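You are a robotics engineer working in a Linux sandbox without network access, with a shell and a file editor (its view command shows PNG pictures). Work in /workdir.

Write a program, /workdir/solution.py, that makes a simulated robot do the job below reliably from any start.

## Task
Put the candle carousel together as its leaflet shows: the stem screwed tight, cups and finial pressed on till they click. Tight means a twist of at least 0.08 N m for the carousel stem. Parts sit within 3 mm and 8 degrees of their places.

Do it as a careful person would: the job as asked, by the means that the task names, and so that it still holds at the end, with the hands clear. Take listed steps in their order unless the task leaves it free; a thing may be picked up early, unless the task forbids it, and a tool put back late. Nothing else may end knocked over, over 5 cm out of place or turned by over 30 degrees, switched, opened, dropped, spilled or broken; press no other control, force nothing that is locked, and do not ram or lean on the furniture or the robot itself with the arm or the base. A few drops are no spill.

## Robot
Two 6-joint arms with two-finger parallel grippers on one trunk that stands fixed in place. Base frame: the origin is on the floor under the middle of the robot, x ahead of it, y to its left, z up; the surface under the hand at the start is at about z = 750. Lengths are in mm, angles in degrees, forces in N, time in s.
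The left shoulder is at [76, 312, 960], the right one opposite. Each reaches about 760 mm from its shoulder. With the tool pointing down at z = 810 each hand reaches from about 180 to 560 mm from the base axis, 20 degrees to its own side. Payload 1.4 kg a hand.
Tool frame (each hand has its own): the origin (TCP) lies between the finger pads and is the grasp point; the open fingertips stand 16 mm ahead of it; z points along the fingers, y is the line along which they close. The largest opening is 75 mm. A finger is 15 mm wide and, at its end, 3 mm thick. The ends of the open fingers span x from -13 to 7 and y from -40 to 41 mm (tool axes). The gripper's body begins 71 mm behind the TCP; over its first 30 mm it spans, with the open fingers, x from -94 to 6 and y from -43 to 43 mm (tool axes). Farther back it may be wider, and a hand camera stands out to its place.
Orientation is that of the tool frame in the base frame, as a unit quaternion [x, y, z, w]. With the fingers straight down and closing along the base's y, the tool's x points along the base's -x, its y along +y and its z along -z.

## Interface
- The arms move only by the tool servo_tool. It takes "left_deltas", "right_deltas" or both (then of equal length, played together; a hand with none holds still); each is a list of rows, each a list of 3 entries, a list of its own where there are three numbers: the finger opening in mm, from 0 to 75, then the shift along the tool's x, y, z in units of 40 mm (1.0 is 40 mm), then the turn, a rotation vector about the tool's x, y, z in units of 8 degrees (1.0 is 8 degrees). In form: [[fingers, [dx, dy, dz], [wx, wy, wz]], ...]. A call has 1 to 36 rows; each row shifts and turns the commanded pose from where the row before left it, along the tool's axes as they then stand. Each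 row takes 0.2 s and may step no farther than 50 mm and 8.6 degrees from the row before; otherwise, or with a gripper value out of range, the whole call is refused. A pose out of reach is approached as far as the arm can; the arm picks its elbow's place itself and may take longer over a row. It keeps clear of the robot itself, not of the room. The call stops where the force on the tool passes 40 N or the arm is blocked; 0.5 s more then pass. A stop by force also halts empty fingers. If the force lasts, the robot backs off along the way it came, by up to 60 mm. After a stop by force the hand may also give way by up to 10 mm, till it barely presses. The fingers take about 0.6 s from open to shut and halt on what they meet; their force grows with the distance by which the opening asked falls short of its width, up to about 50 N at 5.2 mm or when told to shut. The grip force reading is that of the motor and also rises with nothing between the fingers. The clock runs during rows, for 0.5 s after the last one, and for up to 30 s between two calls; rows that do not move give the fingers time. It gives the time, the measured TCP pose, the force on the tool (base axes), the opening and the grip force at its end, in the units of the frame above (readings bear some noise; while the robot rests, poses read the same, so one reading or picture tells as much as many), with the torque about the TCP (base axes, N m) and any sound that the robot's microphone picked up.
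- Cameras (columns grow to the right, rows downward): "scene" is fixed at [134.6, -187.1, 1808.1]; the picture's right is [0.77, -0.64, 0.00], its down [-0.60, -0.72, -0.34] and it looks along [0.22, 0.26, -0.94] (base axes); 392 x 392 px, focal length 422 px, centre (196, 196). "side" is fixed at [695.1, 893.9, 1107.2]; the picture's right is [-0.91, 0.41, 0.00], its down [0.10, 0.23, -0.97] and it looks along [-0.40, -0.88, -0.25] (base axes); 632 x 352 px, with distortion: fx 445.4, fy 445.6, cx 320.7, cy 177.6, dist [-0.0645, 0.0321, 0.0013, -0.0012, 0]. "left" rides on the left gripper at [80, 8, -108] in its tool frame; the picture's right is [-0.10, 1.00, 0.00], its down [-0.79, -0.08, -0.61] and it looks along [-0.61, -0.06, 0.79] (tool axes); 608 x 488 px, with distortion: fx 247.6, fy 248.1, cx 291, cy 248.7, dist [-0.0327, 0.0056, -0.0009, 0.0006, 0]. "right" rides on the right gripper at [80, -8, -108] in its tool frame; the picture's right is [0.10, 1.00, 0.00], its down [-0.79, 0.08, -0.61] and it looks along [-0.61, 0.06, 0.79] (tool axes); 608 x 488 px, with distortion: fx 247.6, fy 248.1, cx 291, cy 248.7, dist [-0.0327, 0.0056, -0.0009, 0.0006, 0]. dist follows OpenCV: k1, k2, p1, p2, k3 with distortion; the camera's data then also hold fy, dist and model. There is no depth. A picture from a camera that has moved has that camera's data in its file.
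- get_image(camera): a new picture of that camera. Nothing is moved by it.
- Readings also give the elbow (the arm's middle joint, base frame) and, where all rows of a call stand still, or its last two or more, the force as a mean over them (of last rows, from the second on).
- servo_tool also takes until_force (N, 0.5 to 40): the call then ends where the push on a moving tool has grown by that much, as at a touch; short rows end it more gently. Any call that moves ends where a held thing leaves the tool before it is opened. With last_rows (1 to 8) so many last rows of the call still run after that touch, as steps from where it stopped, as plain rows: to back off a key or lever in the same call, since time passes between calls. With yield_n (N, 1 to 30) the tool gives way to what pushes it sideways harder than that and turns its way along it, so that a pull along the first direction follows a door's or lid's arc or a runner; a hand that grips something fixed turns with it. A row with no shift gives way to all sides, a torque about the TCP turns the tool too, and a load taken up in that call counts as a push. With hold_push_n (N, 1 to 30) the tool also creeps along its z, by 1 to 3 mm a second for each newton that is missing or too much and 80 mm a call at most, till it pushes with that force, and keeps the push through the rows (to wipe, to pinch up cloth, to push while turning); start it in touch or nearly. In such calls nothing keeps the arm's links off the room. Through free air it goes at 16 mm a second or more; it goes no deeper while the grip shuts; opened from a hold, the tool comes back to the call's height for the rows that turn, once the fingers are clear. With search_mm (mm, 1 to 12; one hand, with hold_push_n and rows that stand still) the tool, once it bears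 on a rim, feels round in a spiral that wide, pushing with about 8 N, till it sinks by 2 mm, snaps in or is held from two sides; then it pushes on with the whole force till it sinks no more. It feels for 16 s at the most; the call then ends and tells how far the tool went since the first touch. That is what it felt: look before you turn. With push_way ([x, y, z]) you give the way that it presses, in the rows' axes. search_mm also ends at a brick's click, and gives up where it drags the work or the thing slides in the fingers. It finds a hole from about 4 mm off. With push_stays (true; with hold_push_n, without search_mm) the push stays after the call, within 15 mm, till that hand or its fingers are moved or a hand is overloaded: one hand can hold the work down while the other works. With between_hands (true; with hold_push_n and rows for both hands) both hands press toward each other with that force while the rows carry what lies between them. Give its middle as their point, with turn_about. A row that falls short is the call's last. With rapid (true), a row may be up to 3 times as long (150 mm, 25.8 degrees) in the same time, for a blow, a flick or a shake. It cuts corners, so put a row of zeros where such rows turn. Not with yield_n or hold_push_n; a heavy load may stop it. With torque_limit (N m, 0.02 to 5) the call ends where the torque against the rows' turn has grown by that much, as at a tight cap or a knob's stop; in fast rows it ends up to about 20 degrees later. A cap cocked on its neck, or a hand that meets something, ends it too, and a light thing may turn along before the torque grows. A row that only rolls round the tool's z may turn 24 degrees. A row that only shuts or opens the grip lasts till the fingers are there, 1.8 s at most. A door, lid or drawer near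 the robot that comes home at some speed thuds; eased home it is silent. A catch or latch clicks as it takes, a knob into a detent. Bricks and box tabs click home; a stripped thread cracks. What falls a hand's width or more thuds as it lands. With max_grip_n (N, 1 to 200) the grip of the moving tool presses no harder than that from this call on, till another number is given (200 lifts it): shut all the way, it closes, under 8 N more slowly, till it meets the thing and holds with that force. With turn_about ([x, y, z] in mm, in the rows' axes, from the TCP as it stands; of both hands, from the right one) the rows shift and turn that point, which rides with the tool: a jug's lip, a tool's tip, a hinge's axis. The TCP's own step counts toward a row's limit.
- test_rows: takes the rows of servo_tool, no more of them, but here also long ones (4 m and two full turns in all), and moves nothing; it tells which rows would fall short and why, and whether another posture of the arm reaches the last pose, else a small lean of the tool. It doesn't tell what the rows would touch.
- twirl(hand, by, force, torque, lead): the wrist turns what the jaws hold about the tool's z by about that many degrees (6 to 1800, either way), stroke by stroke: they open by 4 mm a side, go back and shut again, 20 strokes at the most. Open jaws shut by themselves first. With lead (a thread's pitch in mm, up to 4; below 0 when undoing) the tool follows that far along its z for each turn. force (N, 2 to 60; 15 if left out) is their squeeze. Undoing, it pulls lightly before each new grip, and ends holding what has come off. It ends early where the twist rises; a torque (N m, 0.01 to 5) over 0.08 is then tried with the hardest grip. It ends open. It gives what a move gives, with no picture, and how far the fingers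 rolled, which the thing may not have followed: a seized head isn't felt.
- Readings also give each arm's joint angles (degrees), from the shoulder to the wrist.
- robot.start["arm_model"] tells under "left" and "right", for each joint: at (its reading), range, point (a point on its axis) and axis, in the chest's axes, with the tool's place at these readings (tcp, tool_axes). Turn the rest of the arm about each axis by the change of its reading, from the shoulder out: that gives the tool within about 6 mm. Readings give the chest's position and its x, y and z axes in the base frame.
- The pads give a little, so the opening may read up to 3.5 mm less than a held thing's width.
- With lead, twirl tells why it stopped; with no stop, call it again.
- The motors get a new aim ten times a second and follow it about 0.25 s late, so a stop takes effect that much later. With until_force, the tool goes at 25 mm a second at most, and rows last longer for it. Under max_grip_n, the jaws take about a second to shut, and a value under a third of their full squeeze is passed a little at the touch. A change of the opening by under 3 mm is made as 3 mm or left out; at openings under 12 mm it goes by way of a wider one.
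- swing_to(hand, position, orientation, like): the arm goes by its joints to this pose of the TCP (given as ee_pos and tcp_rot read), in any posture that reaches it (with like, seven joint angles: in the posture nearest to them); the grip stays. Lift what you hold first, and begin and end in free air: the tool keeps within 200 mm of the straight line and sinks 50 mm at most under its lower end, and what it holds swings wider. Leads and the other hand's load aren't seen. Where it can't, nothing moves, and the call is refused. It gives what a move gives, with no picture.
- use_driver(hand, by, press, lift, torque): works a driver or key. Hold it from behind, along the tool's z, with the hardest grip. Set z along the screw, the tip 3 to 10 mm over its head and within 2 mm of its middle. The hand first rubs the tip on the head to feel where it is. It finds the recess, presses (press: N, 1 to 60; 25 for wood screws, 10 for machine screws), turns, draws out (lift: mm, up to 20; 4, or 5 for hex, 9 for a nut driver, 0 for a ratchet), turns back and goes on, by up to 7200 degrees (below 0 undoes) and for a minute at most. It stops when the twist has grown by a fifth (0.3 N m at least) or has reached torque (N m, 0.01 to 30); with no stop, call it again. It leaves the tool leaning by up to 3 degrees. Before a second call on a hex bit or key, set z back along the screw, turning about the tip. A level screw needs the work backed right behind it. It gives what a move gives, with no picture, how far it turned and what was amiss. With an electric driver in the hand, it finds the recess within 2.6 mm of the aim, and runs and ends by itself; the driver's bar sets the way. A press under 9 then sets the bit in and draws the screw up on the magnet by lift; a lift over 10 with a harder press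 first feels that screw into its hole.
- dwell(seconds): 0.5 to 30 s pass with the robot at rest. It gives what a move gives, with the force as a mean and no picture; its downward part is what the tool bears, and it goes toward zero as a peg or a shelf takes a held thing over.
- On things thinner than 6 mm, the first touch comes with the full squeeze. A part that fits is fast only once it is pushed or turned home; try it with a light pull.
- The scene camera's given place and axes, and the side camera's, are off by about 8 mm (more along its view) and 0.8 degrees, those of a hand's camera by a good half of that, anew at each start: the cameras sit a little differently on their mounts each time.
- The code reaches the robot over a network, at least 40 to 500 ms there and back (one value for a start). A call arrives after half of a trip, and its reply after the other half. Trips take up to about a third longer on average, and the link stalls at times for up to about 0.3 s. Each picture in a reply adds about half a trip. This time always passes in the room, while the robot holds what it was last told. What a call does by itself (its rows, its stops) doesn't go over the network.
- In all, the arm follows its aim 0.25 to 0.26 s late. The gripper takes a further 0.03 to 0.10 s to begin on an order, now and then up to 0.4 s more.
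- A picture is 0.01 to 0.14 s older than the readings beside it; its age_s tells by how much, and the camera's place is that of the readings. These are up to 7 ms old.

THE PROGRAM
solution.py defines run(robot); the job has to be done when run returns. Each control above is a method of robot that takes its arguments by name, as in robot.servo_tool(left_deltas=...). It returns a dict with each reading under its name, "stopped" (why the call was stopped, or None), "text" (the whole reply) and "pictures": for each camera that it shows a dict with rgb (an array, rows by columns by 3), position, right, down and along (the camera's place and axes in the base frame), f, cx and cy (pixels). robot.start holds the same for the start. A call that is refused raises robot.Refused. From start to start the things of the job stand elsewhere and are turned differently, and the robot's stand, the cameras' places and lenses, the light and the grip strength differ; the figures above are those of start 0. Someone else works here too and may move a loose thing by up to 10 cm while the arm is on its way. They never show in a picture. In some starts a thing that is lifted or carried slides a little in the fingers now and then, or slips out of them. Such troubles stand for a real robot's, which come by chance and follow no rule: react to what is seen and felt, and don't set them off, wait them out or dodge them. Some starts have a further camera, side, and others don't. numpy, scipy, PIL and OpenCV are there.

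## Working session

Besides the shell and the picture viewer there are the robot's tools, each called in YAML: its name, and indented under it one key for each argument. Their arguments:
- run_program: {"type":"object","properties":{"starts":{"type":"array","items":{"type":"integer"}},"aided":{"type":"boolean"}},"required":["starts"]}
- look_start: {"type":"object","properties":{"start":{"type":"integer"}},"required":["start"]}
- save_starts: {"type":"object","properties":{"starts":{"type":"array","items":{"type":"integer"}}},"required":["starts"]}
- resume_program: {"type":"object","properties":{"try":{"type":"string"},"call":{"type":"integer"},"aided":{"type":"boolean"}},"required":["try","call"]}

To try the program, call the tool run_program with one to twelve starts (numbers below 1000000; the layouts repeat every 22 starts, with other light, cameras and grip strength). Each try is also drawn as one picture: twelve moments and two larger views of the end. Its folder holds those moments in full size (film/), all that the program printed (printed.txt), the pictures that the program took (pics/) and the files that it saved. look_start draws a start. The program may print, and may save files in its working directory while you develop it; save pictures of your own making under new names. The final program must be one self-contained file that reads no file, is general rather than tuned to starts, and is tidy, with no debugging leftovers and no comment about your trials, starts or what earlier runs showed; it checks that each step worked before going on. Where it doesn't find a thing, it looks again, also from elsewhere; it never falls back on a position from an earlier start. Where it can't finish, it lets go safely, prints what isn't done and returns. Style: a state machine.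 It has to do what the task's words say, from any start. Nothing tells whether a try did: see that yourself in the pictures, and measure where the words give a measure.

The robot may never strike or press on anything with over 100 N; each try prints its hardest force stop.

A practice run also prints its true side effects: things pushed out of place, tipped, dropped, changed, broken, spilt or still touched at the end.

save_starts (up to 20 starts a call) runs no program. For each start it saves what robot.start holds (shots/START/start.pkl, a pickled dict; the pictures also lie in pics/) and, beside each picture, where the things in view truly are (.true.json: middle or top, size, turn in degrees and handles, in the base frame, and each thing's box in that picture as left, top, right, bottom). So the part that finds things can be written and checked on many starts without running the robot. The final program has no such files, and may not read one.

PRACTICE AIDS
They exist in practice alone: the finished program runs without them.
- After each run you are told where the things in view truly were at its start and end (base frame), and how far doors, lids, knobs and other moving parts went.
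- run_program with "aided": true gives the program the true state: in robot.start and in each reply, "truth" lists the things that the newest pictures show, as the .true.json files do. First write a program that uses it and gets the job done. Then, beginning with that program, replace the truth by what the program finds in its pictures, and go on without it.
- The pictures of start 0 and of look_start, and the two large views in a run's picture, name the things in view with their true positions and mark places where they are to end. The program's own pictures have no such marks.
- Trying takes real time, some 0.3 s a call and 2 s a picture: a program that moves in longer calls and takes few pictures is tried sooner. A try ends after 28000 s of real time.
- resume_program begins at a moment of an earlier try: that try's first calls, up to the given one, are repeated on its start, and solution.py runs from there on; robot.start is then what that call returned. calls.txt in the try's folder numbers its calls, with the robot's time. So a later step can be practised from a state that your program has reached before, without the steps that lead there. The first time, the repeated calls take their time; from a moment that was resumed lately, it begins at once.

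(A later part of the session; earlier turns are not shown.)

```bash
cd /workdir; cat src/a_geom.py src/b_shapes.py
```

```text
"""Puts the candle carousel together as its leaflet shows.

Lengths are in mm, angles in degrees, poses are 4 x 4 matrices in the base frame.
"""
import collections
import functools
import heapq
import itertools

import cv2
import numpy as np
from scipy.spatial import ConvexHull
from scipy.spatial.distance import cdist
from scipy.spatial.transform import Rotation

# ---------------------------------------------------------------- geometry

X, Y, Z = np.eye(3)
ORIGIN = np.zeros(3)


def unit(v):
    v = np.asarray(v, float)
    return v / np.maximum(np.linalg.norm(v, axis=-1, keepdims=True), 1e-12)


def length(v):
    return float(np.linalg.norm(v))


def turn(rotvec):
    return cv2.Rodrigues(np.radians(np.asarray(rotvec, float)))[0]


def rotvec(matrix):
    return Rotation.from_matrix(matrix).as_rotvec(degrees=True)


def pose(position=(0, 0, 0), axes=None):
    out = np.eye(4)
    out[:3, 3] = position
    if axes is not None:
        out[:3, :3] = axes
    return out


def inverse(a):
    return pose(-a[:3, :3].T @ a[:3, 3], a[:3, :3].T)


def apply(a, points):
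    return np.asarray(points, float) @ a[:3, :3].T + a[:3, 3]


def shifted(a, by):
    return pose(a[:3, 3] + by, a[:3, :3])


def nudged(a, twist):
    """The pose shifted by twist[:3] and turned about its own origin by twist[3:]."""
    return pose(a[:3, 3] + twist[:3], turn(twist[3:]) @ a[:3, :3])


def twist_between(a, b):
    return np.r_[b[:3, 3] - a[:3, 3], rotvec(b[:3, :3] @ a[:3, :3].T)]


def angle_between(a, b):
    return float(np.degrees(np.arccos(np.clip(unit(a) @ unit(b), -1, 1))))


def swing(a, b):
    """The least rotation that takes direction a to direction b."""
    normal = np.cross(a, b)
    if length(normal) < 1e-9:
        normal = np.cross(a, X if abs(unit(a)[0]) < 0.9 else Y)
    return turn(unit(normal) * angle_between(a, b))


def heading(degrees):
    return turn(Z * degrees) @ X


def bearing(v):
    return float(np.degrees(np.arctan2(v[1], v[0])))


def box(xs, ys, zs):
    return np.array(list(itertools.product(xs, ys, zs)), float)


def ring(centre, radius, heights=(0,)):
    return np.array([centre + radius * heading(a) + h * Z for a in range(0, 360, 45) for h in heights])


def tool_axes(yaw, tilt):
    """Fingers down, camera behind them as seen along yaw, fingertips leaning forward by tilt."""
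    return turn(Z * yaw) @ turn(-Y * tilt) @ np.diag([-1.0, 1.0, -1.0])


# ---------------------------------------------------------------- the kit

class Shape:
    """A turned part: (radius, height) corners from the foot up, about its own z."""

    def __init__(self, name, colour, corners):
        self.name, self.colour = name, colour
        corners = np.array(corners, float)
        self.profile = np.vstack([[0, corners[0, 1]], corners, [0, corners[-1, 1]]])
        self.radius, self.height = self.profile.max(axis=0)
        self.size = np.linalg.norm(self.profile, axis=1).max()
        step = np.diff(self.profile, axis=0)
        self.normals = unit(np.c_[step[:, 1], -step[:, 0]])
        rising = step[:, 1] > 1e-6
        self.low, self.high = self.profile[:-1][rising], self.profile[1:][rising]

    def points(self):
        """Points spread over the surface."""
        rings = np.vstack([np.linspace(p, q, int(length(q - p) / 6) + 2)[1:]
                           for p, q in zip(self.profile[:-1], self.profile[1:])])
        return np.array([r * heading(a) + h * Z for r, h in rings
                         for a in np.linspace(0, 360, int(r * 1.1) + 3, endpoint=False)])

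    def depth(self, eye, rays):
        """How far each ray from eye (own frame) goes till it meets the part; inf if it misses."""
        rise = np.where(np.abs(rays[:, 2:]) < 1e-9, 1e-9, rays[:, 2:])
        ends = (self.low[:, 1] - eye[2]) / rise, (self.high[:, 1] - eye[2]) / rise
        near, far = np.maximum(np.minimum(*ends), 0), np.maximum(*ends)
        slope = (self.high[:, 0] - self.low[:, 0]) / (self.high[:, 1] - self.low[:, 1])
        r0, r1 = self.low[:, 0] + slope * (eye[2] - self.low[:, 1]), slope * rise
        a = (rays[:, :2] ** 2).sum(axis=1, keepdims=True) - r1 ** 2
        b = rays[:, :2] @ eye[:2, None] - r0 * r1
        c = eye[:2] @ eye[:2] - r0 ** 2
        root = b * b - a * c
        entry = (-b - np.sqrt(np.maximum(root, 0))) / np.where(np.abs(a) < 1e-9, 1e-9, a)
        out = np.where((root > 0) & (entry > near) & (entry < far), entry, np.inf)
        return np.where((a * near * near + 2 * b * near + c < 0) & (far > near), near, out).min(axis=1)

    def outline(self, eye, spacing):
        """Points of the silhouette as seen from eye (own frame), and their outward normals."""
        away = max(length(eye[:2]), 1e-6)
        limbs, points, normals = [], [], []
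        for p, q, n in zip(self.profile[:-1], self.profile[1:], self.normals):
            side = n[0] * p[0] - n[1] * (eye[2] - p[1])
            cosine = side / (n[0] * away) if n[0] > 1e-6 else np.sign(side)
            limbs.append(np.arccos(np.clip(cosine, -1, 1)))
            count = int(length(q - p) / spacing + 0.5)
            if abs(cosine) < 1 and count:
                along = p + (q - p) * (np.arange(count)[:, None] + 0.5) / count
                points.append(np.c_[along, np.full(count, limbs[-1])])
                normals.append(np.tile(n, (count, 1)))
        for i, p in enumerate(self.profile[1:-1]):
            first, last = sorted(limbs[i:i + 2])
            count = int((last - first) * p[0] / spacing + 0.5)
            n, m = self.normals[i:i + 2]
            if count and n[0] * m[1] - n[1] * m[0] > 0:
                angles = first + (last - first) * (np.arange(count) + 0.5) / count
                points.append(np.c_[np.tile(p, (count, 1)), angles])
                across = unit(np.c_[np.full(count, p[1] - eye[2]), away * np.cos(angles) - p[0]])
                normals.append(across * np.sign(across @ (n + m))[:, None])
        if not points:
            return np.zeros((0, 3)), np.zeros((0, 3))
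        points, normals = np.vstack(points), np.vstack(normals)
        angles = np.arctan2(eye[1], eye[0]) + np.r_[points[:, 2], -points[:, 2]]
        radial = np.c_[np.cos(angles), np.sin(angles)]
        points, normals = (np.c_[radial * v[:, :1], v[:, 1]]
                           for v in (np.tile(points, (2, 1)), np.tile(normals, (2, 1))))
        free = np.isinf(self.depth(eye, unit(points + 0.7 * normals - eye)))
        return points[free], normals[free]


class Blades:
    """The vane wheel's eight flat blades; corners are (radius, half width) along one of them."""

    colour = 'brass'

    def __init__(self, corners, height, pitch):
        self.half = np.array(corners, float)
        self.radius = self.size = self.half[:, 0].max()
        self.frames = [pose(Z * height, turn(Z * 45 * i) @ turn(X * pitch)) for i in range(8)]
        self.rim = np.vstack([self.half * [1, -1], self.half[-2::-1]]) @ np.eye(2, 3)
        edge = np.vstack([np.linspace(p, q, int(length(q - p) / 7) + 2) for p, q in zip(self.rim[:-1], self.rim[1:])])
        self.points = np.vstack([apply(frame, edge) for frame in self.frames])

    def depth(self, eye, rays):
        nearest = np.full(len(rays), np.inf)
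        for frame in self.frames:
            start, way = apply(inverse(frame), eye), rays @ frame[:3, :3]
            t = -start[2] / np.where(np.abs(way[:, 2]) < 1e-9, 1e-9, way[:, 2])
            x, y = (start[:2] + t[:, None] * way[:, :2]).T
            hit = (t > 0) & (np.abs(y) < np.interp(x, *self.half.T, left=0, right=0))
            nearest = np.where(hit, np.minimum(nearest, t), nearest)
        return nearest

    def outline(self, eye, spacing):
        points, normals = [], []
        facing = lambda frame: abs(unit(eye - apply(frame, 30 * X)) @ frame[:3, 2])
        for frame in [frame for frame in self.frames if facing(frame) > 0.2] or self.frames:
            rim = apply(frame, self.rim)
            for p, q in zip(rim[:-1], rim[1:]):
                count = int(length(q - p) / spacing / 1.5) + 1
                points.append(p + (q - p) * (np.arange(count)[:, None] + 0.5) / count)
                normals.append(unit(np.cross(q - p, eye - points[-1])) * np.sign((eye - p) @ frame[:3, 2]))
        points, normals = np.vstack(points), np.vstack(normals)
        free = np.isinf(self.depth(eye, unit(points + 0.7 * normals - eye)))
        return points[free], normals[free]


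class Bore:
    """The dark mouth of a hole in the top of a part."""

    colour, points = 'bore', np.zeros((0, 3))

    def __init__(self, radius, height):
        self.radius, self.height, self.size = radius, height, 0

    def depth(self, eye, rays):
        return np.full(len(rays), np.inf)

    def outline(self, eye, spacing):
        count = int(6 * self.radius / spacing) * int(angle_between(eye - self.height * Z, Z) < 68)
        radial = np.array([heading(360 * i / count) for i in range(count)]).reshape(-1, 3)
        points = radial * self.radius + self.height * Z
        return points, unit(np.cross(np.cross(Z, radial), eye - points))


class Block:
    """A box whose own origin is the middle of its top."""

    def __init__(self, half, height, colour='wood'):
        self.low, self.high, self.colour = -np.r_[half, height], np.r_[half, 0], colour
        self.radius = self.size = length(self.low)

    def distance(self, points):
        return (np.maximum(self.low - points, points - self.high) - [2, 2, 0]).max(axis=-1)

    def depth(self, eye, rays):
        rays = np.where(np.abs(rays) < 1e-9, 1e-9, rays)
        ends = (self.low - eye) / rays, (self.high - eye) / rays
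        near, far = np.minimum(*ends).max(axis=1), np.maximum(*ends).min(axis=1)
        return np.where((near < far) & (far > 0), near + 3, np.inf)

    def outline(self, eye, spacing):
        points, normals = [], []
        for p, q in itertools.permutations(box(*zip(self.low, self.high)), 2):
            if np.count_nonzero(q - p) == 1:
                points.append(np.linspace(p, q, int(length(q - p) / spacing / 2) + 3)[1:-1])
                normals.append(unit(np.cross(q - p, eye - points[-1])))
        points, normals = np.vstack(points), np.vstack(normals)
        free = np.isinf(self.depth(eye, unit(points + 0.7 * normals - eye)))
        return points[free], normals[free]


TABLE_Z, BOARD_Z, PLINTH_Z = 750.0, 766.0, 770.0
PLINTH = Shape('plinth', 'walnut', [(92, -20), (92, -3), (89, 0)])
SCREW = Shape('screw', 'pin', [(3.05, 0), (3.05, 8.9), (2.45, 9.5)])
STUD = Shape('stud', 'pin', [(2.9, 0), (2.9, 5.7), (2.3, 6.3)])
DOWEL = Shape('dowel', 'pin', [(2.85, 0), (2.85, 12), (2.25, 12.6)])
STEM = Shape('stem', 'brass', [(10.9, 0), (10.9, 12), (3.9, 20), (3.9, 96), (11.6, 96), (11.6, 111)])
NEEDLE = Shape('needle', 'steel', [(2, 111), (2, 140), (1, 141)])
CUP = Shape('cup', 'brass', [(9.5, 0), (9.5, 10), (16, 11), (16, 12), (10, 12), (10, 28)])
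SOCKET = Bore(6.7, 28)
TREE = Shape('tree', 'green', [(12.8, 0), (12.8, 24), (8.8, 32.5), (10.7, 32.5), (5.5, 44), (7.7, 44), (0.3, 58)])
CANDLE = Shape('candle', 'red', [(6.3, 0), (6.3, 57.3), (1.7, 64)])
WHEEL = Shape('vane wheel', 'brass', [(7, 0), (7, 21)])
BLADES = Blades([(7, 2.2), (49.4, 11), (53.3, 0)], 7, 22)
FINIAL = Shape('finial', 'red', [(7.8, 0), (7.8, 15.3), (0.9, 30)])
BOARDS = ('candle board', 'trimmings board')
BOARD = Block((75, 110), BOARD_Z - TABLE_Z)
RACK, RACK_PLACE = Block((60, 40), 18), pose([0, 55, 18])
SHEET_FOOT = Block((20, 210), 20)
SHEET, SHEET_PLACE = Block((150, 250), 60), pose(axes=turn(-Y * 62)) @ pose(150 * X)
STUD_PLACES = [68 * heading(a) for a in (45, 135, 225, 315)]
DOWEL_PLACES = [70 * Y, -70 * Y]


# ---------------------------------------------------------------- the hand

class Fingers:
    """The two fingers' outline as the hand's camera sees it, in the tool frame."""

    colour, radius = 'dark', 10
    EDGE = np.array([(6.3, 19.2, -42), (6.5, 13.2, -28), (6.5, 7.4, -14.5), (6.3, 2.8, 13), (4.9, 2, 15.7),
                     (4.5, 0.4, 15), (-5.3, 0.3, 14.2), (-12, 0.1, 6.4), (-34, 1, -21), (-48.5, 2.2, -35.5)])

    def __init__(self, width):
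        self.edges = [(self.EDGE + Y * width / 2) * [1, side, 1] for side in (1, -1)]

    def outline(self, eye, spacing):
        points, normals = [], []
        for side, edge in zip((1, -1), self.edges):
            for p, q in zip(edge[:-1], edge[1:]):
                count = max(int(length(q - p) / spacing), 2)
                points.append(p + (q - p) * (np.arange(count)[:, None] + 0.5) / count)
                normals.append(side * unit(np.cross(q - p, eye - points[-1])))
        return np.vstack(points), np.vstack(normals)


class Hand:
    """The gripper at one opening as convex pieces in the tool frame, with the part that it carries."""

    FINGER = [[(6.4, 16, 0, 2.5), (-6, 15, 0, 2.5), (-12, 6.5, 0, 4), (6.5, -15, 0, 7.5), (-29, -15, 0.5, 7.5)],
              [(6.5, -15, 0, 7.5), (-29, -15, 0.5, 7.5), (6.5, -56, 0, 26), (-56, -43, 2, 21), (-70, -56, 3, 26)]]

    def __init__(self, side, width, load=None):
        self.side, self.width = side, width
        pieces = [np.array([(x, sign * (width / 2 + y), z) for x, z, *ys in piece for y in ys])
                  for piece in self.FINGER for sign in (1, -1)]
        half, offset = max(45, width / 2 + 26), 8 if side == 'left' else -8
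        pieces += [box((-96, 8), (-half, half), (-54, -101)), box((-78, -11), (-33, 33), (-101, -200)),
                   apply(pose([80, offset, -108], turn(-Y * 38)), box((-14, 14), (-17, 17), (-26, 2))),
                   box((-15, 85), (-16, 16), (-114, -144))]
        self.faces, points = [], [] if load is None else [load]
        for corners in pieces:
            hull = ConvexHull(corners)
            self.faces.append(np.unique(hull.equations.round(3), axis=0))
            for p, q in {tuple(sorted(pair)) for face in hull.simplices for pair in itertools.combinations(face, 2)}:
                points.append(np.linspace(corners[p], corners[q], int(length(corners[q] - corners[p]) / 12) + 2))
        self.points = np.unique(np.vstack(points).round(1), axis=0)
        if load is not None:
            ways = unit(np.delete(box((-1, 0, 1), (-1, 0, 1), (-1, 0, 1)), 13, axis=0))
            self.faces.append(np.c_[ways, -(load @ ways.T).max(axis=0)])
        self.planes = np.vstack(self.faces)
        self.firsts = np.cumsum([0] + [len(faces) for faces in self.faces[:-1]])

    def distance(self, points):
        """At least so far each point is from the hand; below zero inside it."""
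        return np.maximum.reduceat(self.planes[:, :3] @ points.T + self.planes[:, 3:], self.firsts).min(axis=0)

    def hides(self, eye, points, margin):
        """Which points the gripper hides from eye."""
        hidden = np.zeros(len(points), bool)
        for f in self.faces[:8]:
            gap, rate = f[:, :3] @ eye + f[:, 3] - margin, (points - eye) @ f[:, :3].T
            if gap.max() > 0:
                t = -gap / np.where(np.abs(rate) < 1e-9, 1e-9, rate)
                hidden |= np.where(rate < 0, t, 0).max(axis=1) < np.where(rate >= 0, t, 1).min(axis=1).clip(max=1)
        return hidden


@functools.lru_cache(maxsize=None)
def hand_at(side, width):
    return Hand(side, width)
```

```bash
cd /workdir; cat src/c_vision.py src/e_calib.py
```

```text
# ---------------------------------------------------------------- seeing

def ramp(value, low, high):
    return np.clip((value - low) / (high - low), 0, 1)


def sample(image, uv):
    uv = uv.astype(np.float32).reshape(len(uv), -1, 2)
    return cv2.remap(image, uv, None, cv2.INTER_LINEAR, borderMode=cv2.BORDER_REPLICATE)


class Sight:
    """What a camera at some pose has in its picture; hands are (Hand, tool pose) pairs, its own first."""

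    def __init__(self, picture, camera, hands=()):
        self.picture, self.camera = picture, camera
        self.hands = [(hand, inverse(tool) @ camera) for hand, tool in hands]
        self.focal = np.array([picture['f'], picture.get('fy', picture['f'])])
        self.centre = np.array([picture['cx'], picture['cy']])
        self.lens = np.array(picture.get('dist', np.zeros(5)), float)
        self.size = np.array(picture['rgb'].shape[1::-1])

    @property
    def tool(self):
        return self.camera @ inverse(self.hands[0][1])

    def project(self, points):
        local = apply(inverse(self.camera), np.atleast_2d(points))
        x, y = np.clip(local[:, :2] / np.maximum(local[:, 2:], 1.0), -2.5, 2.5).T
        k1, k2, p1, p2, k3 = self.lens
        r2 = x * x + y * y
        scale = 1 + r2 * (k1 + r2 * (k2 + r2 * k3))
        bent = np.c_[x * scale + 2 * p1 * x * y + p2 * (r2 + 2 * x * x),
                     y * scale + p1 * (r2 + 2 * y * y) + 2 * p2 * x * y]
        return bent * self.focal + self.centre

    def rays(self, uv):
        bent = (np.atleast_2d(uv) - self.centre) / self.focal
        flat = cv2.undistortPoints(bent.reshape(-1, 1, 2), np.eye(3), self.lens).reshape(-1, 2)
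        return unit(np.c_[flat, np.ones(len(flat))]) @ self.camera[:3, :3].T

    def on_level(self, uv, z):
        rays, eye = self.rays(uv), self.camera[:3, 3]
        return eye + rays * ((z - eye[2]) / np.minimum(rays[:, 2:], -1e-3))

    def shows(self, points, margin=1.0):
        """Which points are in the picture and not behind a hand."""
        uv = self.project(points)
        shown = ((uv > 4) & (uv < self.size - 5)).all(axis=1)
        for hand, mount in self.hands:
            shown &= ~hand.hides(mount[:3, 3], apply(mount @ inverse(self.camera), points), margin)
        return shown

    def reaches(self, points, shapes):
        """Which points none of the shapes hides."""
        eye, free = self.camera[:3, 3], np.ones(len(points), bool)
        rays, ranges = unit(points - eye), np.linalg.norm(points - eye, axis=1)
        for shape, at in shapes:
            near = (rays @ (at[:3, 3] - eye)) ** 2 > length(at[:3, 3] - eye) ** 2 - shape.size ** 2
            if near.any():
                free[near] &= shape.depth(apply(inverse(at), eye), rays[near] @ at[:3, :3]) > ranges[near] - 3
        return free


class View(Sight):
    """One picture, and how much each of its pixels looks like each material."""

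    def __init__(self, picture, camera, hands=()):
        super().__init__(picture, camera, hands)
        self.rgb = cv2.GaussianBlur(picture['rgb'].astype(np.float32), (0, 0), 0.6)
        log = np.log(self.rgb + 10)
        self.redness = log[..., 0] - log[..., 1]
        self.yellowness = log[..., 1] - log[..., 2] - 0.85 * self.redness
        self.maps = {}

    def material(self, colour):
        if colour not in self.maps:
            self.maps[colour] = self.classify(colour).astype(np.float32)
        return self.maps[colour]

    def classify(self, colour):
        if colour == 'red':
            return ramp(-self.yellowness, 0.05, 0.45)
        if colour == 'green':
            return ramp(-self.redness, -0.1, 0.2)
        if colour == 'dark':
            return -np.log(self.rgb[..., 0] + 10) - self.redness
        if colour == 'bore':
            return -0.7 * np.log(self.rgb[..., 1] + 10)
        if colour == 'shine':
            return ramp(self.rgb[..., 1], 170, 235)
        if colour == 'wood':
            return ramp(self.yellowness, 0.05, 0.16)
        if colour == 'paper':
            return ramp(-self.redness, -0.22, -0.08) * ramp(self.rgb[..., 1], 50, 90)
        warm = ramp(self.redness, -0.1, 0.02)
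        if colour == 'brass':
            return ramp(self.yellowness, 0.2, 0.6) * warm
        levels = np.clip(self.yellowness * 200 + 100, 0, 255).astype(np.uint8)
        around = (cv2.medianBlur(levels, 41) - 100.0) / 200
        return ramp(self.yellowness - around, 0.0, 0.22) * warm

    def edges(self, uv, across, colour, reach):
        """For each outline point, how far outward the part's edge lies and how clear it is."""
        steps = np.arange(-reach - 2.5, reach + 2.6, 0.5)
        line = uv[:, None] + steps[None, :, None] * across[:, None]
        rgb = sample(self.rgb, line)
        own = sample(self.material(colour), line)
        window = lambda v, k: v[:, 5 + k:len(steps) - 5 + k]
        inner = lambda v: (window(v, -2) + window(v, -3) + window(v, -4)) / 3
        outer = lambda v: (window(v, 2) + window(v, 3) + window(v, 4)) / 3
        slopes = [np.linalg.norm(window(rgb, k + 1) - window(rgb, k - 1), axis=2) for k in (-1, 0, 1)]
        fall = np.full_like(slopes[1], 0.25) if colour == 'steel' else inner(own) - outer(own)
        if colour in ('brass', 'pin'):
            shine = sample(self.material('shine'), line)
            fall += 0.6 * np.maximum(inner(shine) - outer(shine), 0) * (1 - outer(own))
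        clear = np.clip(fall, 0, 0.6) / 0.6 * ramp(slopes[1], 3, 20)
        clear *= (slopes[1] >= slopes[0]) & (slopes[1] > slopes[2])
        offsets = steps[5:-5]
        best = np.arange(len(uv)), np.argmax(clear * np.exp(-(offsets / reach) ** 2), axis=1)
        before, peak, after = (s[best] for s in slopes)
        fine = 0.25 * (after - before) / np.maximum(2 * peak - before - after, 1e-6)
        return offsets[best[1]] + np.clip(fine, -0.25, 0.25), clear[best]

    def outline(self, shape, at, others=()):
        """The shape's outline points that nothing hides: place, normal, pixel, pixel normal, scale."""
        eye = self.camera[:3, 3]
        own_eye = apply(inverse(at), eye)
        spacing = length(own_eye) / self.focal[0] * np.clip(shape.radius / 4, 1.2, 2.5)
        points, normals = shape.outline(own_eye, spacing)
        if not len(points):
            return None
        points, normals = apply(at, points), normals @ at[:3, :3].T
        uv = self.project(points)
        keep = self.shows(points)
        for other, other_at in others:
            if keep.any() and other_at is not at:
                back = inverse(other_at)
                rays = unit(points + 0.7 * normals - eye) @ back[:3, :3].T
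                ahead = np.inf if other.colour == shape.colour else np.linalg.norm(points - eye, axis=1) - 1.5
                keep &= other.depth(apply(back, eye), rays) >= ahead
        points, normals, uv = points[keep], normals[keep], uv[keep]
        if not len(uv):
            return None
        tangent = unit(self.project(points + 0.1 * unit(np.cross(normals, points - eye))) - uv)
        across = np.c_[tangent[:, 1], -tangent[:, 0]]
        scale = ((self.project(points + 0.1 * normals) - uv) * across).sum(axis=1) / 0.1
        return points, normals, uv, across * np.sign(scale)[:, None], np.abs(scale)


def outlines(views, members, at, others):
    """What each view shows of the outline of each member of a group of shapes at some pose."""
    placed = [(shape, at @ local) for shape, local in members]
    for view, (index, (shape, shape_at)) in itertools.product(views, enumerate(placed)):
        found = view.outline(shape, shape_at, placed + list(others))
        if found is not None:
            yield view, index, shape.colour, found


def match_colour(views, members, at, others, spreads):
    """The score and the shift, within three spreads, that has most of each material just inside its outline."""
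    counts = np.clip(np.linalg.norm(spreads, axis=0) * 1.5, 0, 14).astype(int)
    steps = box(*(np.arange(-n, n + 1) * 3 / max(n, 1) for n in counts))
    steps = steps[np.linalg.norm(steps, axis=1) < 3.1]
    shifts, scores, total = steps @ spreads.T, np.zeros(len(steps)), 20
    for view, _, colour, (points, _, uv, across, _) in outlines(views, members, at, others):
        if colour != 'steel':
            moved = uv + np.tensordot(shifts, np.stack([view.project(points + axis) - uv for axis in (X, Y, Z)]), 1)
            scores += (sample(view.material(colour), moved - 1.7 * across)
                       - sample(view.material(colour), moved + 1.7 * across)).sum(axis=1)
            total += len(uv)
    best = np.argmax(scores / total - 0.008 * (steps ** 2).sum(axis=1))
    return scores[best] / total, shifts[best]


class Fit:
    """The pose of a rigid group of shapes that best matches their outlines in some views.

    spread is how far the start pose may be off: three shifts and three turns along `axes`.
    """

    def __init__(self, views, members, start, spread, axes=None, others=(), reaches=(6, 4, 3, 2, 1.5), search=True):
        axes, spread = np.eye(3) if axes is None else axes, np.asarray(spread, float)
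        frame = np.kron(np.eye(2), axes)
        prior = frame @ np.diag(spread ** -2) @ frame.T
        self.pose = shifted(start, match_colour(views, members, start, others, axes * spread[:3])[1]) if search else start
        for reach in reaches:
            rows, offsets, clear = self.measure(views, members, others, reach)
            drift, step = twist_between(start, self.pose), np.zeros(6)
            for _ in range(4):
                weights = clear / (1 + ((offsets - rows @ step) / (0.3 * reach)) ** 2) / (0.5 * reach) ** 2
                self.seen = rows.T @ (rows * weights[:, None])
                step = np.linalg.solve(self.seen + prior, rows.T @ (weights * offsets) - prior @ drift)
            self.pose = nudged(self.pose, step)
        self.hits = (clear > 0.25) & (np.abs(offsets - rows @ step) < 1.0)
        self.match = float(self.hits.mean()) if len(clear) else 0.0
        self.colour = match_colour(views, members, self.pose, others, np.zeros((3, 3)))[0]
        self.merit = (self.match + self.colour) / 2

    def measure(self, views, members, others, reach):
        rows, offsets, clear, owners = [np.zeros((0, 6))], [[]], [[]], []
        for view, index, colour, (points, normals, uv, across, scale) in outlines(views, members, self.pose, others):
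            arm = np.radians(np.cross(points - self.pose[:3, 3], normals))
            rows.append(np.c_[normals, arm] * scale[:, None])
            offset, clearness = view.edges(uv, across, colour, reach)
            offsets.append(offset)
            clear.append(clearness)
            owners += [index] * len(uv)
        self.owner = np.array(owners, int)
        return np.vstack(rows), np.concatenate(offsets), np.concatenate(clear)


BARE_PLINTH = ([(SCREW, pose())] + [(STUD, pose(p)) for p in STUD_PLACES]
               + [(DOWEL, pose(p)) for p in DOWEL_PLACES])


def find_plinth(view):
    """The bare plinth, known by the pattern of its seven pins, or None."""
    blobs = cv2.GaussianBlur(view.material('pin'), (0, 0), 1.5) - cv2.GaussianBlur(view.material('pin'), (0, 0), 5)
    v, u = np.nonzero((blobs >= cv2.dilate(blobs, np.ones((9, 9)))) & (blobs > 0.1))
    if len(u) < 6:
        return None
    spots, eye = view.on_level(np.c_[u, v].astype(float), PLINTH_Z + 4), view.camera[:3, 3]
    spots = spots[view.shows(spots) & (np.linalg.norm(spots, axis=1) < 1150)]
    pins, guesses = np.array([local[:2, 3] for _, local in BARE_PLINTH]), []
    for middle in spots:
        around = (spots - middle)[:, :2]
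        ranges = np.linalg.norm(around, axis=1)
        for pair in itertools.permutations(around[(ranges > 48) & (ranges < 92)], 2):
            warp = np.transpose(pair) @ np.linalg.inv(pins[1:3].T)
            likeness = warp[:, 0] + [warp[1, 1], -warp[0, 1]]
            if length(warp[:, 0] - likeness / 2) < 0.15:
                score = np.exp(-(cdist(pins @ warp.T, around).min(axis=1) / 7) ** 2).sum()
                at = pose(eye + (middle - eye) * 2 / length(likeness) - 4 * Z, turn(Z * bearing(likeness)))
                guesses += [(score - 0.2 * max((ranges < 75).sum() - 7, 0), at)] * int(score > 4.3)
    fits = [Fit([view], BARE_PLINTH, at, [15, 15, 15, 4, 4, 4], reaches=(6, 4, 3, 2, 2), search=False)
            for _, at in sorted(guesses, key=lambda guess: -guess[0])[:3]]
    best = max(fits, key=lambda fit: fit.hits.sum(), default=None)
    return best if best and best.match > 0.45 and len(set(best.owner[best.hits])) >= 6 else None
# ---------------------------------------------------------------- calibration

class Calibration:
    """A Kalman filter over both arms' errors and the poses of three landmarks: the plinth and the boards."""

    NOISE = np.array([0.3, 0.3, 0.3, 0.15, 0.15, 0.1])
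    SLOTS = {'left': slice(0, 18), 'right': slice(18, 36), 'plinth': slice(36, 42),
             'candle board': slice(42, 48), 'trimmings board': slice(48, 54)}

    def __init__(self, arms):
        self.arms, self.marks = arms, {}
        self.cover = np.diag(np.r_[Errors.SPREAD, Errors.SPREAD, np.tile([0, 0, 0.4, 0.05, 0.05, 0], 3)] ** 2)

    def loosen(self, mark, shift, yaw):
        entries = self.SLOTS[mark].start + np.array([0, 1, 5])
        self.cover[entries, entries] += np.array([shift, shift, yaw], float) ** 2

    def place(self, mark, at, height):
        """Starts afresh with a landmark near a pose."""
        self.marks[mark] = pose(np.r_[at[:2, 3], height], turn(Z * bearing(at[:3, 0])))
        self.loosen(mark, 50, 20)

    def see_fingers(self, arm, views):
        """Learns the camera's mount from the open fingers in some of its pictures."""
        mount = nudged(arm.errors.mount, arm.errors.values[12:])
        fit = Fit([View(view.picture, mount) for view in views], [(Fingers(75), pose())], pose(),
                  [8, 8, 8, 0.6, 0.6, 0.6], reaches=(16, 12, 8, 5, 3, 2, 2), search=False)
        if fit.match > 0.6:
            seen = inverse(mount) @ fit.pose
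            self.update(arm, 'plinth', fit.seen / len(views), 1.5 * self.NOISE,
                        lambda values, _: twist_between(pose(), nudged(arm.errors.mount, values[12:]) @ seen))

    def see(self, view, mark, fit):
        """Learns from the fit of a landmark in a view."""
        arm, seen = view.arm, inverse(view.camera) @ fit.pose
        self.cover[self.SLOTS[arm.side], self.SLOTS[arm.side]][:6, :6] += 0.03 ** 2 * np.eye(6)
        self.update(arm, mark, fit.seen, self.NOISE * (1 if mark == 'plinth' else 2.5),
                    lambda values, at: twist_between(at, arm.errors.camera(view.links, values) @ seen))
        view.camera = arm.errors.camera(view.links)

    def update(self, arm, mark, information, noise, mismatch):
        own, other, steps = self.SLOTS[arm.side], self.SLOTS[mark], np.eye(len(self.cover))
        noise = np.linalg.inv(information / 4 + 1e-4 * np.eye(6)) + np.diag(noise ** 2)
        miss = lambda d: mismatch(arm.errors.values + d[own], nudged(self.marks.get(mark, pose()), d[other]))
        change, rates = np.zeros(len(steps)), np.zeros((6, len(steps)))
        for _ in range(3):
            now = miss(change)
            for i in np.r_[own, other]:
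                rates[:, i] = (miss(change + 0.01 * steps[i]) - now) / 0.01
            gain = self.cover @ rates.T @ np.linalg.inv(rates @ self.cover @ rates.T + noise)
            change = gain @ (rates @ change - now)
        keep = steps - gain @ rates
        self.cover = keep @ self.cover @ keep.T + gain @ noise @ gain.T
        for each in self.arms:
            each.errors.values = each.errors.values + change[self.SLOTS[each.side]]
        self.marks = {name: nudged(at, change[self.SLOTS[name]]) for name, at in self.marks.items()}
```

```bash
cd /workdir; cat src/f_scene.py src/fz_find.py; cat aid.py mk.sh fl.sh lg.py off.py t25.py
```

```text
# ---------------------------------------------------------------- the scene

class Hold:
    """One way to have a part between the fingers: its pose `held` in the tool frame, gripped at `point`.

    A crude hold only serves to get a lying part out of a tight spot.
    """

    def __init__(self, held, point, opening, cost=0.0, crude=False):
        self.held, self.point, self.opening, self.cost, self.crude = held, point, opening, cost, crude

    def tools(self, at, spins=np.arange(0, 360, 10)):
        """The poses of the tool, all round the part's axis, that have this hold on it."""
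        about = np.tile(np.eye(4), (len(spins), 1, 1))
        about[:, :3, :3] = Rotation.from_rotvec(np.outer(spins, Z), degrees=True).as_matrix()
        return at @ about @ inverse(self.held)


class Kind:
    """A kind of loose part. It is gripped on `band`, a span of heights, and can lie at `rests`."""

    def __init__(self, shapes, band, weight, squeeze, rests):
        self.shape, self.band, self.weight, self.squeeze, self.rests = shapes[0], band, weight, squeeze, rests
        self.name, self.members = self.shape.name, [(shape, pose()) for shape in shapes]
        self.points = np.vstack([shape.points for shape in shapes])
        self.width = 2 * float(np.interp(np.mean(band), self.shape.profile[1:-1, 1], self.shape.profile[1:-1, 0]))
        self.reach = max(shape.radius for shape in shapes)
        self.girth = 0.65 * self.reach
        self.middle, self.opening = Z * self.shape.height / 2, round(self.width) + 12

    def holds(self):
        """The holds that give the pads enough of the band and keep the fingers off the rest."""
        closed, holds = Hand('left', self.width), []
        wider = self.points[np.linalg.norm(self.points[:, :2], axis=1) > self.width / 2 + 1]
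        line = np.outer(np.linspace(*self.band, 30), Z)
        heights = np.mean(self.band) + np.array([0, 0.25]) * min(np.ptp(self.band), 16)
        for lean, height, ahead in itertools.product(range(-150, 151, 10), heights, (2, 7, 10, 13)):
            axes, point = tool_axes(0, lean).T, np.array([-1.0, 0, ahead])
            hold = Hold(pose(point - axes[:, 2] * height, axes), point, self.opening)
            pad = closed.distance(apply(hold.held, line) + Y * (self.width / 2 + 1.2)) < 0
            firm = closed.distance(apply(hold.held, line) + Y * (self.width / 2 + 1.2) + Z * 2.5) < 0
            touch = (pad.mean() + firm.mean()) / 2 * np.ptp(self.band)
            spare = closed.distance(apply(hold.held, wider)).min() if len(wider) else 9
            if touch > 5 and spare > 0.8 and apply(hold.held, self.points)[:, 2].min() > -48:
                hold.cost = 60 / touch + 12 * np.exp(-spare / 1.5) + 0.15 * ahead
                holds.append(hold)
        return holds

    def pinches(self):
        """The crude holds: aslant or endwise on the lying part."""
        pinches = []
        for skew, tilt, ahead in itertools.product(range(0, 360, 15), range(-20, 41, 10), (10, 13)):
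            axes, point = tool_axes(skew, tilt).T @ turn(Y * 90), np.array([-1.0, 0, ahead])
            held = pose(point - axes @ self.points.mean(axis=0), axes)
            x, y, _ = apply(held, self.points).T
            between = y[(x > -16) & (x < 8)]
            if np.ptp(between) < 66:
                held = shifted(held, -Y * (between.min() + between.max()) / 2)
                cost = 0.3 * ahead + 6 * np.sin(np.radians(2 * skew)) ** 2
                pinches.append(Hold(held, point, min(round(np.ptp(between)) + 12, 75), cost, True))
        return pinches

    def rest(self, tilt):
        return min(self.rests, key=lambda rest: abs(rest - tilt))

    def resting(self, middle, ground, tilt, direction):
        """Its pose with its middle over a point, tipped by tilt toward a bearing, on the ground."""
        axes = turn(Z * direction) @ turn(Y * tilt)
        foot = np.asarray(middle, float)[:2] - (axes @ self.middle)[:2]
        lowest = (self.shape.profile @ [-np.sin(np.radians(tilt)), np.cos(np.radians(tilt))]).min()
        return pose(np.r_[foot, ground - lowest], axes)

    def fit(self, views, at, others, shift=4.0, search=False):
        """Fits a part that rests near a pose."""
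        lying, axes = at[2, 2] < 0.9, turn(Z * bearing(at[:3, 2]))
        turns = [0.01, 6 if len(self.rests) > 2 else 1, 12] if lying else [0.3, 0.3, 8 if self.reach > 30 else 0.01]
        return Fit(views, self.members, at, [shift, shift, 1.5, *turns], axes, others, search=search)


STEMS = Kind([STEM, NEEDLE], (96, 111), 1.3, 200, (0, 90))
CUPS = Kind([CUP, SOCKET], (12.5, 28), 0.5, 200, (0, 59, 111))
TREES = Kind([TREE], (2, 24), 0.1, 30, (0, 90))
CANDLES = Kind([CANDLE], (32, 54), 0.1, 20, (0, 90))
WHEELS = Kind([WHEEL, BLADES], (10, 21), 0.4, 30, (0,))
FINIALS = Kind([FINIAL], (1, 15.3), 0.1, 200, (0, 90))


class Thing:
    """One part; the pose of a fitted part is relative to the plinth."""

    def __init__(self, kind, at, step=None):
        self.kind, self.pose, self.step, self.merit = kind, at, step, 0.0

    @property
    def middle(self):
        return apply(self.pose, self.kind.middle)

    @property
    def axis(self):
        return apply(self.pose, np.outer(np.linspace(0.6, 1.4, 5), self.kind.middle))

    @property
    def tilt(self):
        return angle_between(self.pose[:3, 2], Z)

    @property
    def shapes(self):
        return [(shape, self.pose) for shape, _ in self.kind.members]


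class Scene:
    """What stands on the table: fixtures, loose parts, and the plinth with the parts fitted to it."""

    LIMB, ARM_GAP = 42, 22
    TRUNK = [(Block((140, 450), 200), pose([45, 0, 880])), (Block((70, 70), 1200), pose([-50, 0, 2000])),
             (Block((60, 60), 200), pose([60, 300, 1010])), (Block((60, 60), 200), pose([60, -300, 1010]))]

    def __init__(self, calibration):
        self.calibration, self.loose, self.fitted, self.sheet, self.floor = calibration, [], [], None, TABLE_Z

    @property
    def plinth(self):
        return self.calibration.marks.get('plinth')

    @property
    def fixtures(self):
        """The boards, the rack of the candles and the leaflet, each with its pose."""
        if self.sheet is None:
            return []
        candles, trimmings = (self.calibration.marks[mark] for mark in BOARDS)
        return [(BOARD, candles), (BOARD, trimmings), (RACK, candles @ RACK_PLACE), (SHEET, self.sheet)]

    @property
    def assembly(self):
        """The shapes on the plinth, each with its pose on it."""
        taken = [thing.pose[:2, 3] for thing in self.fitted]
        bare = [(pin, at) for pin, at in BARE_PLINTH if all(length(at[:2, 3] - place) > 9 for place in taken)]
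        return bare + [placed for thing in self.fitted for placed in thing.shapes]

    def shapes(self, without=None):
        """All shapes with their poses in the base frame."""
        return ([(shape, self.plinth @ at) for shape, at in self.assembly if self.plinth is not None]
                + [placed for thing in self.loose if thing is not without for placed in thing.shapes])

    def screens(self, without=None):
        """All that may hide something."""
        return self.shapes(without) + self.fixtures + [(PLINTH, shifted(self.plinth, -Z))]

    def beside_plinth(self, points):
        return np.linalg.norm(points[..., :2] - self.plinth[:2, 3], axis=-1) - PLINTH.radius - 2

    def above_ground(self, points):
        gaps = [block.distance(apply(inverse(at), points)) for block, at in self.fixtures + self.TRUNK]
        if self.plinth is not None:
            gaps.append(np.maximum(self.beside_plinth(points), points[:, 2] - PLINTH_Z))
        return np.min(gaps + [points[:, 2] - self.floor], axis=0)

    def ground(self, places, margin=0):
        """The height of the table, or of what lies on it within a margin, at each place."""
        heights = np.where(self.beside_plinth(places) < margin, PLINTH_Z, TABLE_Z)
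        for block, at in self.fixtures[:3]:
            aside = (np.abs(apply(inverse(at), places)) - block.high)[..., :2].max(axis=-1)
            heights = np.maximum(heights, at[2, 3] * (aside < margin))
        return heights

    def has_room(self, thing):
        """Whether the thing keeps out of the other parts."""
        others = self.loose + [Thing(other.kind, self.plinth @ other.pose) for other in self.fitted]
        return all(cdist(thing.axis, other.axis).min() > (thing.kind.girth + other.kind.girth) for other in others)

    def obstacles(self, without=None, arms=()):
        """Points to keep away from, each with a radius; arms are (arm, joints) pairs."""
        balls = [np.c_[apply(at, shape.points), np.full(len(shape.points), 0.5)] for shape, at in self.shapes(without)]
        for arm, joints in arms:
            hand, limb = apply(arm.errors.tool(joints), arm.body.points[::2]), arm.chain.limb(joints)
            balls += [np.c_[hand, np.full(len(hand), self.ARM_GAP)],
                      np.c_[limb, np.full(len(limb), self.LIMB + self.ARM_GAP)]]
        return np.vstack(balls + [np.zeros((1, 4))])

    def clearance(self, hand, tool, obstacles, limb=None):
        """How far the hand, and the limb behind it, are from the ground and from the obstacles."""
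        local = apply(inverse(tool), obstacles[:, :3])
        near = (np.abs(local - [10, 0, -50]) < [150, 110, 190] + obstacles[:, 3:]).all(axis=1)
        gap = min(self.above_ground(apply(tool, hand.points)).min(), 40)
        if near.any():
            gap = min(gap, (hand.distance(local[near]) - obstacles[near, 3]).min())
        high = obstacles[obstacles[:, 2] > 850]
        if limb is not None and len(high):
            gap = min(gap, (cdist(limb, high[:, :3]) - high[:, 3]).min() - self.LIMB)
        return gap


# ---------------------------------------------------------------- finding things

def grid(middle, half):
    """Places 4 mm apart on the floor plan, in rows and columns."""
    xs, ys = (np.arange(-reach, reach + 1, 4) + at for at, reach in zip(middle, half))
    return np.dstack([*np.meshgrid(xs, ys, indexing='ij'), np.zeros((len(xs), len(ys)))])


TABLE = grid((540, 0), (340, 500))


def votes(views, colour, places, shapes=()):
    """How much the views, above all the near ones, show a material at those places that no shape hides."""
    points, total, weights = places.reshape(-1, 3), 0, 0.03
    for view in views:
        weight = np.minimum(250 / np.linalg.norm(points - view.camera[:3, 3], axis=1), 1.3) ** 4
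        weight = (weight * (view.shows(points) & view.reaches(points, shapes))).reshape(places.shape[:2])
        total += weight * sample(view.material(colour), view.project(points).reshape(*weight.shape, 2))
        weights += weight
    return total / weights


def find_patch(shares, block, yaws):
    """The score and the pose on the floor plan at which a block's footprint fits a map of the table best."""
    patch, best = grid((0, 0), [4 * int(block.size / 4 + 5)] * 2), (-np.inf, None)
    for yaw in yaws:
        gap = block.distance(patch @ turn(Z * yaw) - 5 * Z)
        inside, around = gap < 0, (gap > 0) & (gap < 20)
        scores = cv2.filter2D(shares, -1, inside / inside.sum() - around / around.sum(), borderType=cv2.BORDER_REPLICATE)
        if scores.max() > best[0]:
            best = scores.max(), pose(TABLE.reshape(-1, 3)[scores.argmax()], turn(Z * yaw))
    return best


def find_boards(views):
    """The poses of the board with the candles and of the other one; None if one is not seen."""
    wood, boards = votes(views, 'wood', TABLE + BOARD_Z * Z), []
    for _ in BOARDS:
        score, at = find_patch(wood, BOARD, range(0, 180, 6))
        if score < 0.45:
            return None
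        at = Fit(views, [(BOARD, pose())], shifted(at, BOARD_Z * Z), [5, 5, 0.3, 0.05, 0.05, 3], search=False).pose
        wood[BOARD.distance(apply(inverse(at), TABLE + BOARD_Z * Z)) < 8] = 0
        boards.append(at)
    candles = lambda at: votes(views, 'red', apply(at @ RACK_PLACE, grid((0, 0), RACK.high) + 20 * Z)).mean()
    return max(((first @ pose(axes=turn(Z * yaw)), second) for first, second in (boards, boards[::-1]) for yaw in (0, 180)),
               key=lambda pair: candles(pair[0]))


def find_sheet(views):
    """The pose of the leaflet, known by the line along its foot."""
    at = find_patch(votes(views, 'paper', TABLE + TABLE_Z * Z), SHEET_FOOT, range(-45, 46, 3))[1]
    return at @ pose([-SHEET_FOOT.high[0], 0, TABLE_Z]) @ SHEET_PLACE


def find_carousel(view, scene):
    """A fit of the plinth with what is on it, wherever it stands; None if the view doesn't show it."""
    if not scene.fitted:
        fit = find_plinth(view)
        if fit and scene.plinth is not None and fit.pose[:3, 0] @ scene.plinth[:3, 0] < 0:
            fit.pose = fit.pose @ pose(axes=turn(Z * 180))
        return fit
    places = grid(scene.plinth[:2, 3], (140, 140)) + PLINTH_Z * Z
    shares = np.min([cv2.GaussianBlur(votes([view], 'brass', places + h * Z), (0, 0), 1.5) for h in (8, 60, 103)], axis=0)
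    middle = places.reshape(-1, 3)[shares.argmax()]
    fit = max((Fit([view], scene.assembly, pose(middle, turn(Z * yaw)), [4, 4, 3, 0.5, 0.5, 4]) for yaw in range(0, 360, 12)),
              key=lambda fit: fit.merit)
    return fit if fit.match > 0.5 else None


class Finder:
    """Looks for loose parts in some views; the parts that the scene already has are left aside."""

    def __init__(self, scene, views, places=TABLE):
        self.scene, self.views, self.places = scene, views, places

    def floor(self, kind, tilt, places, margin=0):
        """What a part would rest on; upright candles stand deep in their rack."""
        ground = self.scene.ground(places, margin)
        return np.where((ground > PLINTH_Z + 5) & (kind is CANDLES and not tilt), BOARD_Z, ground)

    def leads(self, kind, tilt, count):
        """The places with most of the kind's material where a part at this rest would have it."""
        height = kind.resting(ORIGIN, 0, tilt, 0)[2] @ np.r_[kind.middle if tilt else Z * np.mean(kind.band), 1]
        places = self.places + (self.floor(kind, tilt, self.places) + height)[..., None] * Z
        shares = cv2.GaussianBlur(votes(self.views, kind.shape.colour, places, self.scene.screens()), (0, 0), kind.reach / 9)
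        peaks = np.flatnonzero((shares >= cv2.dilate(shares, np.ones((7, 7)))) & (shares > 0.06))
        return places.reshape(-1, 3)[sorted(peaks, key=lambda i: -shares.flat[i])[:count]]

    def identify(self, kind, tilt, place):
        """The best fit of a part at one of its rests near a place."""
        near = [(shape, at) for shape, at in self.scene.screens() if length(at[:3, 3] - place) < shape.size + 90]
        around = ring(place, 8, (0, 6))
        rating = lambda view: (view.shows(around) & view.reaches(around, near)).mean() ** 2 / length(view.camera[:3, 3] - place)
        best = max(map(rating, self.views))
        views = [view for view in sorted(self.views, key=rating)[-4:] if rating(view) >= 0.6 * best]
        turns, guesses = range(0, 360, 24) if tilt else range(0, 45, 9) if kind is WHEELS else [0], []
        for ground, turned in itertools.product({float(self.floor(kind, tilt, place, m)) for m in (-9, 9)}, turns):
            at = kind.resting(place, ground, tilt, turned)
            scores, shifts = zip(*(match_colour([view], kind.members, at, near, np.diag([4.0, 4, 0])) for view in views))
            guesses.append((np.mean(scores) - 0.02 * length(np.std(shifts, axis=0)), shifted(at, np.mean(shifts, axis=0))))
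        things = [Thing(kind, kind.fit(views, at, near).pose) for _, at in sorted(guesses, key=lambda guess: -guess[0])[:2]]
        for thing in things:
            thing.merit = np.mean([kind.fit([view], thing.pose, near, 2.5, True).merit for view in views])
        return max(things, key=lambda thing: thing.merit)

    def find(self, kind, count, least=0.45):
        """Adds up to so many parts of a kind to the scene, the clearest first, and returns them."""
        things = [self.identify(kind, tilt, place) for tilt in kind.rests for place in self.leads(kind, tilt, count + 2)]
        found = []
        for thing in sorted(things, key=lambda thing: -thing.merit):
            if len(found) < count and thing.merit > least and self.scene.has_room(thing):
                found.append(thing)
                self.scene.loose.append(thing)
        return found
KIND={'carousel candle':CANDLES,'carousel stem':STEMS,'candle cup':CUPS,'wooden fir tree':TREES,'vane wheel':WHEELS,'finial':FINIALS}
def desc(m):
    if m is None: return 'NONE'
    f=lambda T:'%d/%d'%(bearing(T[:3,2]) if abs(T[2,2])<.999 else 0,angle_between(T[:3,2],-Z))
    return '%s c%.0f l%d a%d %s>%s'%(m.arm.side[0],m.cost,angle_between(m.hold.held[:3,2],-Z)*np.sign(m.hold.held[0,2]),m.hold.point[2],f(m.pick),f(m.place))
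def vlog(views): return [({k:w for k,w in v.picture.items() if k!='rgb'},v.camera,[(h.side,h.width,m) for h,m in v.hands]) for v in views]
def note(job,*a,views=None,part=None,survey=None):
    r=job.robot; tr=''
    if survey is not None: LOG.append(dict(views=vlog(survey),plinth=job.scene.plinth,truth=r.start.get('truth'),marks=dict(job.calibration.marks),sheet=job.scene.sheet,loose=[(t.kind.name,t.pose) for t in job.scene.loose]))
    if views is not None:
        K=[k for k in KIND.values() if k.name==a[1]][0] if a[0]=='check' else job.thing.kind
        LOG.append((r.n,a[0],vlog(views),K.name,part,job.scene.plinth,[(t.kind.name,t.pose) for t in job.scene.fitted]))
        T=[t for t in r.truth or [] if KIND.get(t['name']) is K]; P=[t for t in r.truth or [] if 'plinth' in t['name']]
        if T:
            t=min(T,key=lambda t:length(t['centre']-apply(part,K.middle))); tr='T %s %d %d'%([int(c) for c in t['centre']],t['yaw'],t['tilt'])
        if P: tr+=' P %s %d'%([int(c) for c in P[0]['centre'][:2]],P[0]['yaw'])
    print(r.n,*a,tr)
class Saver(pickle.Pickler):
    def persistent_id(s,o):
        if isinstance(o,Spy): return 'robot'
        if isinstance(o,type) and o.__module__==Job.__module__: return ('class',o.__name__)
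        if isinstance(o,Kind): return o.name
        if isinstance(o,Step): return LEAFLET.index(o)
        if isinstance(o,np.ndarray) and o.size>100000: return 'big'
        if isinstance(o,Hand): return ('hand',o.side,o.width)
def mark(job,state):
    import io
    if state in ('choose','carry','search','recover','watch','review','press'):
        f=io.BytesIO(); Saver(f).dump({**job.__dict__,'views':[]}); LOG.append(dict(n=job.robot.n,state=state,job=f.getvalue()))
    if state not in ('turn','regrip','enter','aim'): print(job.robot.n,'>',state,'cpu %d'%time.process_time())
    if STOP(job,state): raise SystemExit
def revive(blob,robot):
    import io
    class L(pickle.Unpickler):
        def persistent_load(s,p):
            if p=='robot': return robot
            if p=='big': return np.zeros((488,608,3),np.uint8)
            if isinstance(p,int): return LEAFLET[p]
            if isinstance(p,tuple): return globals()[p[1]] if p[0]=='class' else Hand(p[1],p[2])
            return [k for k in KIND.values() if k.name==p][0]
    job=Job.__new__(Job); job.__dict__=L(io.BytesIO(blob)).load()
    if job.arm.laden is not None: job.arm.laden=Hand(job.arm.side,job.arm.width,apply(job.held,job.thing.kind.points))
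    return job
def experiment(robot):
    try: Job(robot).run()
    except SystemExit: pass
    print('end cpu',time.process_time())
STOP=lambda job,state:False
cat $(ls src/*.py | LC_ALL=C sort) > core.py
if [ -n "$1" ]; then cat core.py harness.py $@ > solution.py; fi
grep -v ' > \(sight\|grasp\|carry\|watch\|release\|sink\|inspect\|choose\|press\)' runs/$1/out.txt | grep -v '  sight\| anchor\|trim\| found\|survey [lr]' | sed 's/ P \[.*//; s/ own \[[^]]*\]//; s/  */ /g' | cut -c1-130
from dbg import *
import glob
KN={k.name:k for k in (STEMS,CUPS,TREES,CANDLES,WHEELS,FINIALS)}
class Log:
    def __init__(s,run):
        s.d=sorted(glob.glob(f'runs/{run}*'))[0]; s.L=pickle.load(open(s.d+'/log.pkl','rb')); s.files=[f for f in sorted(glob.glob(s.d+'/pics/*.png'),key=lambda f:int(f.split('/')[-1].split('_')[0])) if '/000_' not in f]
        s.notes={e[0]:e for e in s.L if isinstance(e,tuple)}; s.snaps=[e for e in s.L if isinstance(e,dict)]
    def view(s,p,cam,hands):
        v=View({**p,'rgb':cv2.imread(s.files[p['k']])[...,::-1]},cam); v.hands=[(hand_at(sd,round(w)),m) for sd,w,m in hands]; return v
    def get(s,n):
        _,tag,V,kind,part,plinth,fitted=s.notes[n]
        class C: pass
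        C.marks={**s.snaps[0].get('marks',{}),'plinth':plinth}; S=Scene(C); S.sheet=s.snaps[0].get('sheet'); S.fitted=[Thing(KN[k],p) for k,p in fitted]
        return [s.view(*v) for v in V],KN[kind],part,S
    def show(s,ns,out='v1.png',size=300,cols=4,half=None,all=True):
        ims=[]
        for n in ns:
            V,K,part,S=s.get(n)
            for v in V:
                c=v.project(apply(part,K.middle*0.5))[0]
                im=draw(v,Thing(K,part).shapes+(S.shapes() if all else []),half=half or 45*250/length(part[:3,3]-v.camera[:3,3]),centre=c,size=size); cv2.putText(im,str(n),(3,15),0,.5,(255,255,255),1); ims.append(im)
        mont(ims,out,cols)
from dbg import *
import json,glob
KN={k.name:k for k in (STEMS,CUPS,TREES,CANDLES,WHEELS,FINIALS)}
def offline(i):
    s=pickle.load(open(f'shots/{i}/start.pkl','rb'))
    class R: start=s
    J=Job(R); loose,J.calibration.marks,J.scene.sheet=pickle.load(open(f'det{i}.pkl','rb'))
    J.scene.loose=[Thing(KN[k],p) for k,p in loose]
    return J
def desc(m):
    if m is None: return 'NONE'
    f=lambda T:'%d/%d'%(bearing(T[:3,2]) if abs(T[2,2])<.999 else 0,angle_between(T[:3,2],-Z))
    return '%s c%.0f l%d a%d %s>%s'%(m.arm.side[0],m.cost,angle_between(m.hold.held[:3,2],-Z)*np.sign(m.hold.held[0,2]),m.hold.point[2],f(m.pick),f(m.place))
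from off import *
import core,sys
core.note=lambda *a,**k:None; core.desc=desc
for i in map(int,sys.argv[1:]):
    J=offline(i); S=J.scene; out=[]
    S.loose=[t for t in S.loose if t.kind is not CANDLES]
    while J.todo:
        if J.todo[0].kind is CANDLES: S.fitted.append(Thing(CANDLES,pose(J.todo[0].seat),J.todo[0])); continue
        t0=time.process_time(); K=J.todo[0].kind
        try: J.choose()
        except Trouble as e:
            out.append('**FAIL %s %.0fs'%(K.name,time.process_time()-t0)); th=[t for t in S.loose if t.kind is K]
            if th: S.loose.remove(th[0]); out[-1]+=' T%d'%th[0].tilt
            S.fitted.append(Thing(K,pose(J.step.seat),J.step)); continue
        th=J.thing; dt=time.process_time()-t0
        out.append(K.name[:4]+('CRUDE' if J.move.hold.crude else '')+(' T%d '%th.tilt if th.tilt>5 else ' ')+desc(J.move)+(' %.0fs'%dt if dt>3 else ''))
        if J.site.aimed: S.loose.remove(th); S.fitted.append(Thing(K,pose(J.step.seat),J.step))
        else: th.pose=J.site.pose; out[-1]+=' RELAY T%d'%th.tilt
        if len(out)>40: break
    print(i,S.plinth[:2,3].round(),'|',' | '.join(out),flush=True)
```

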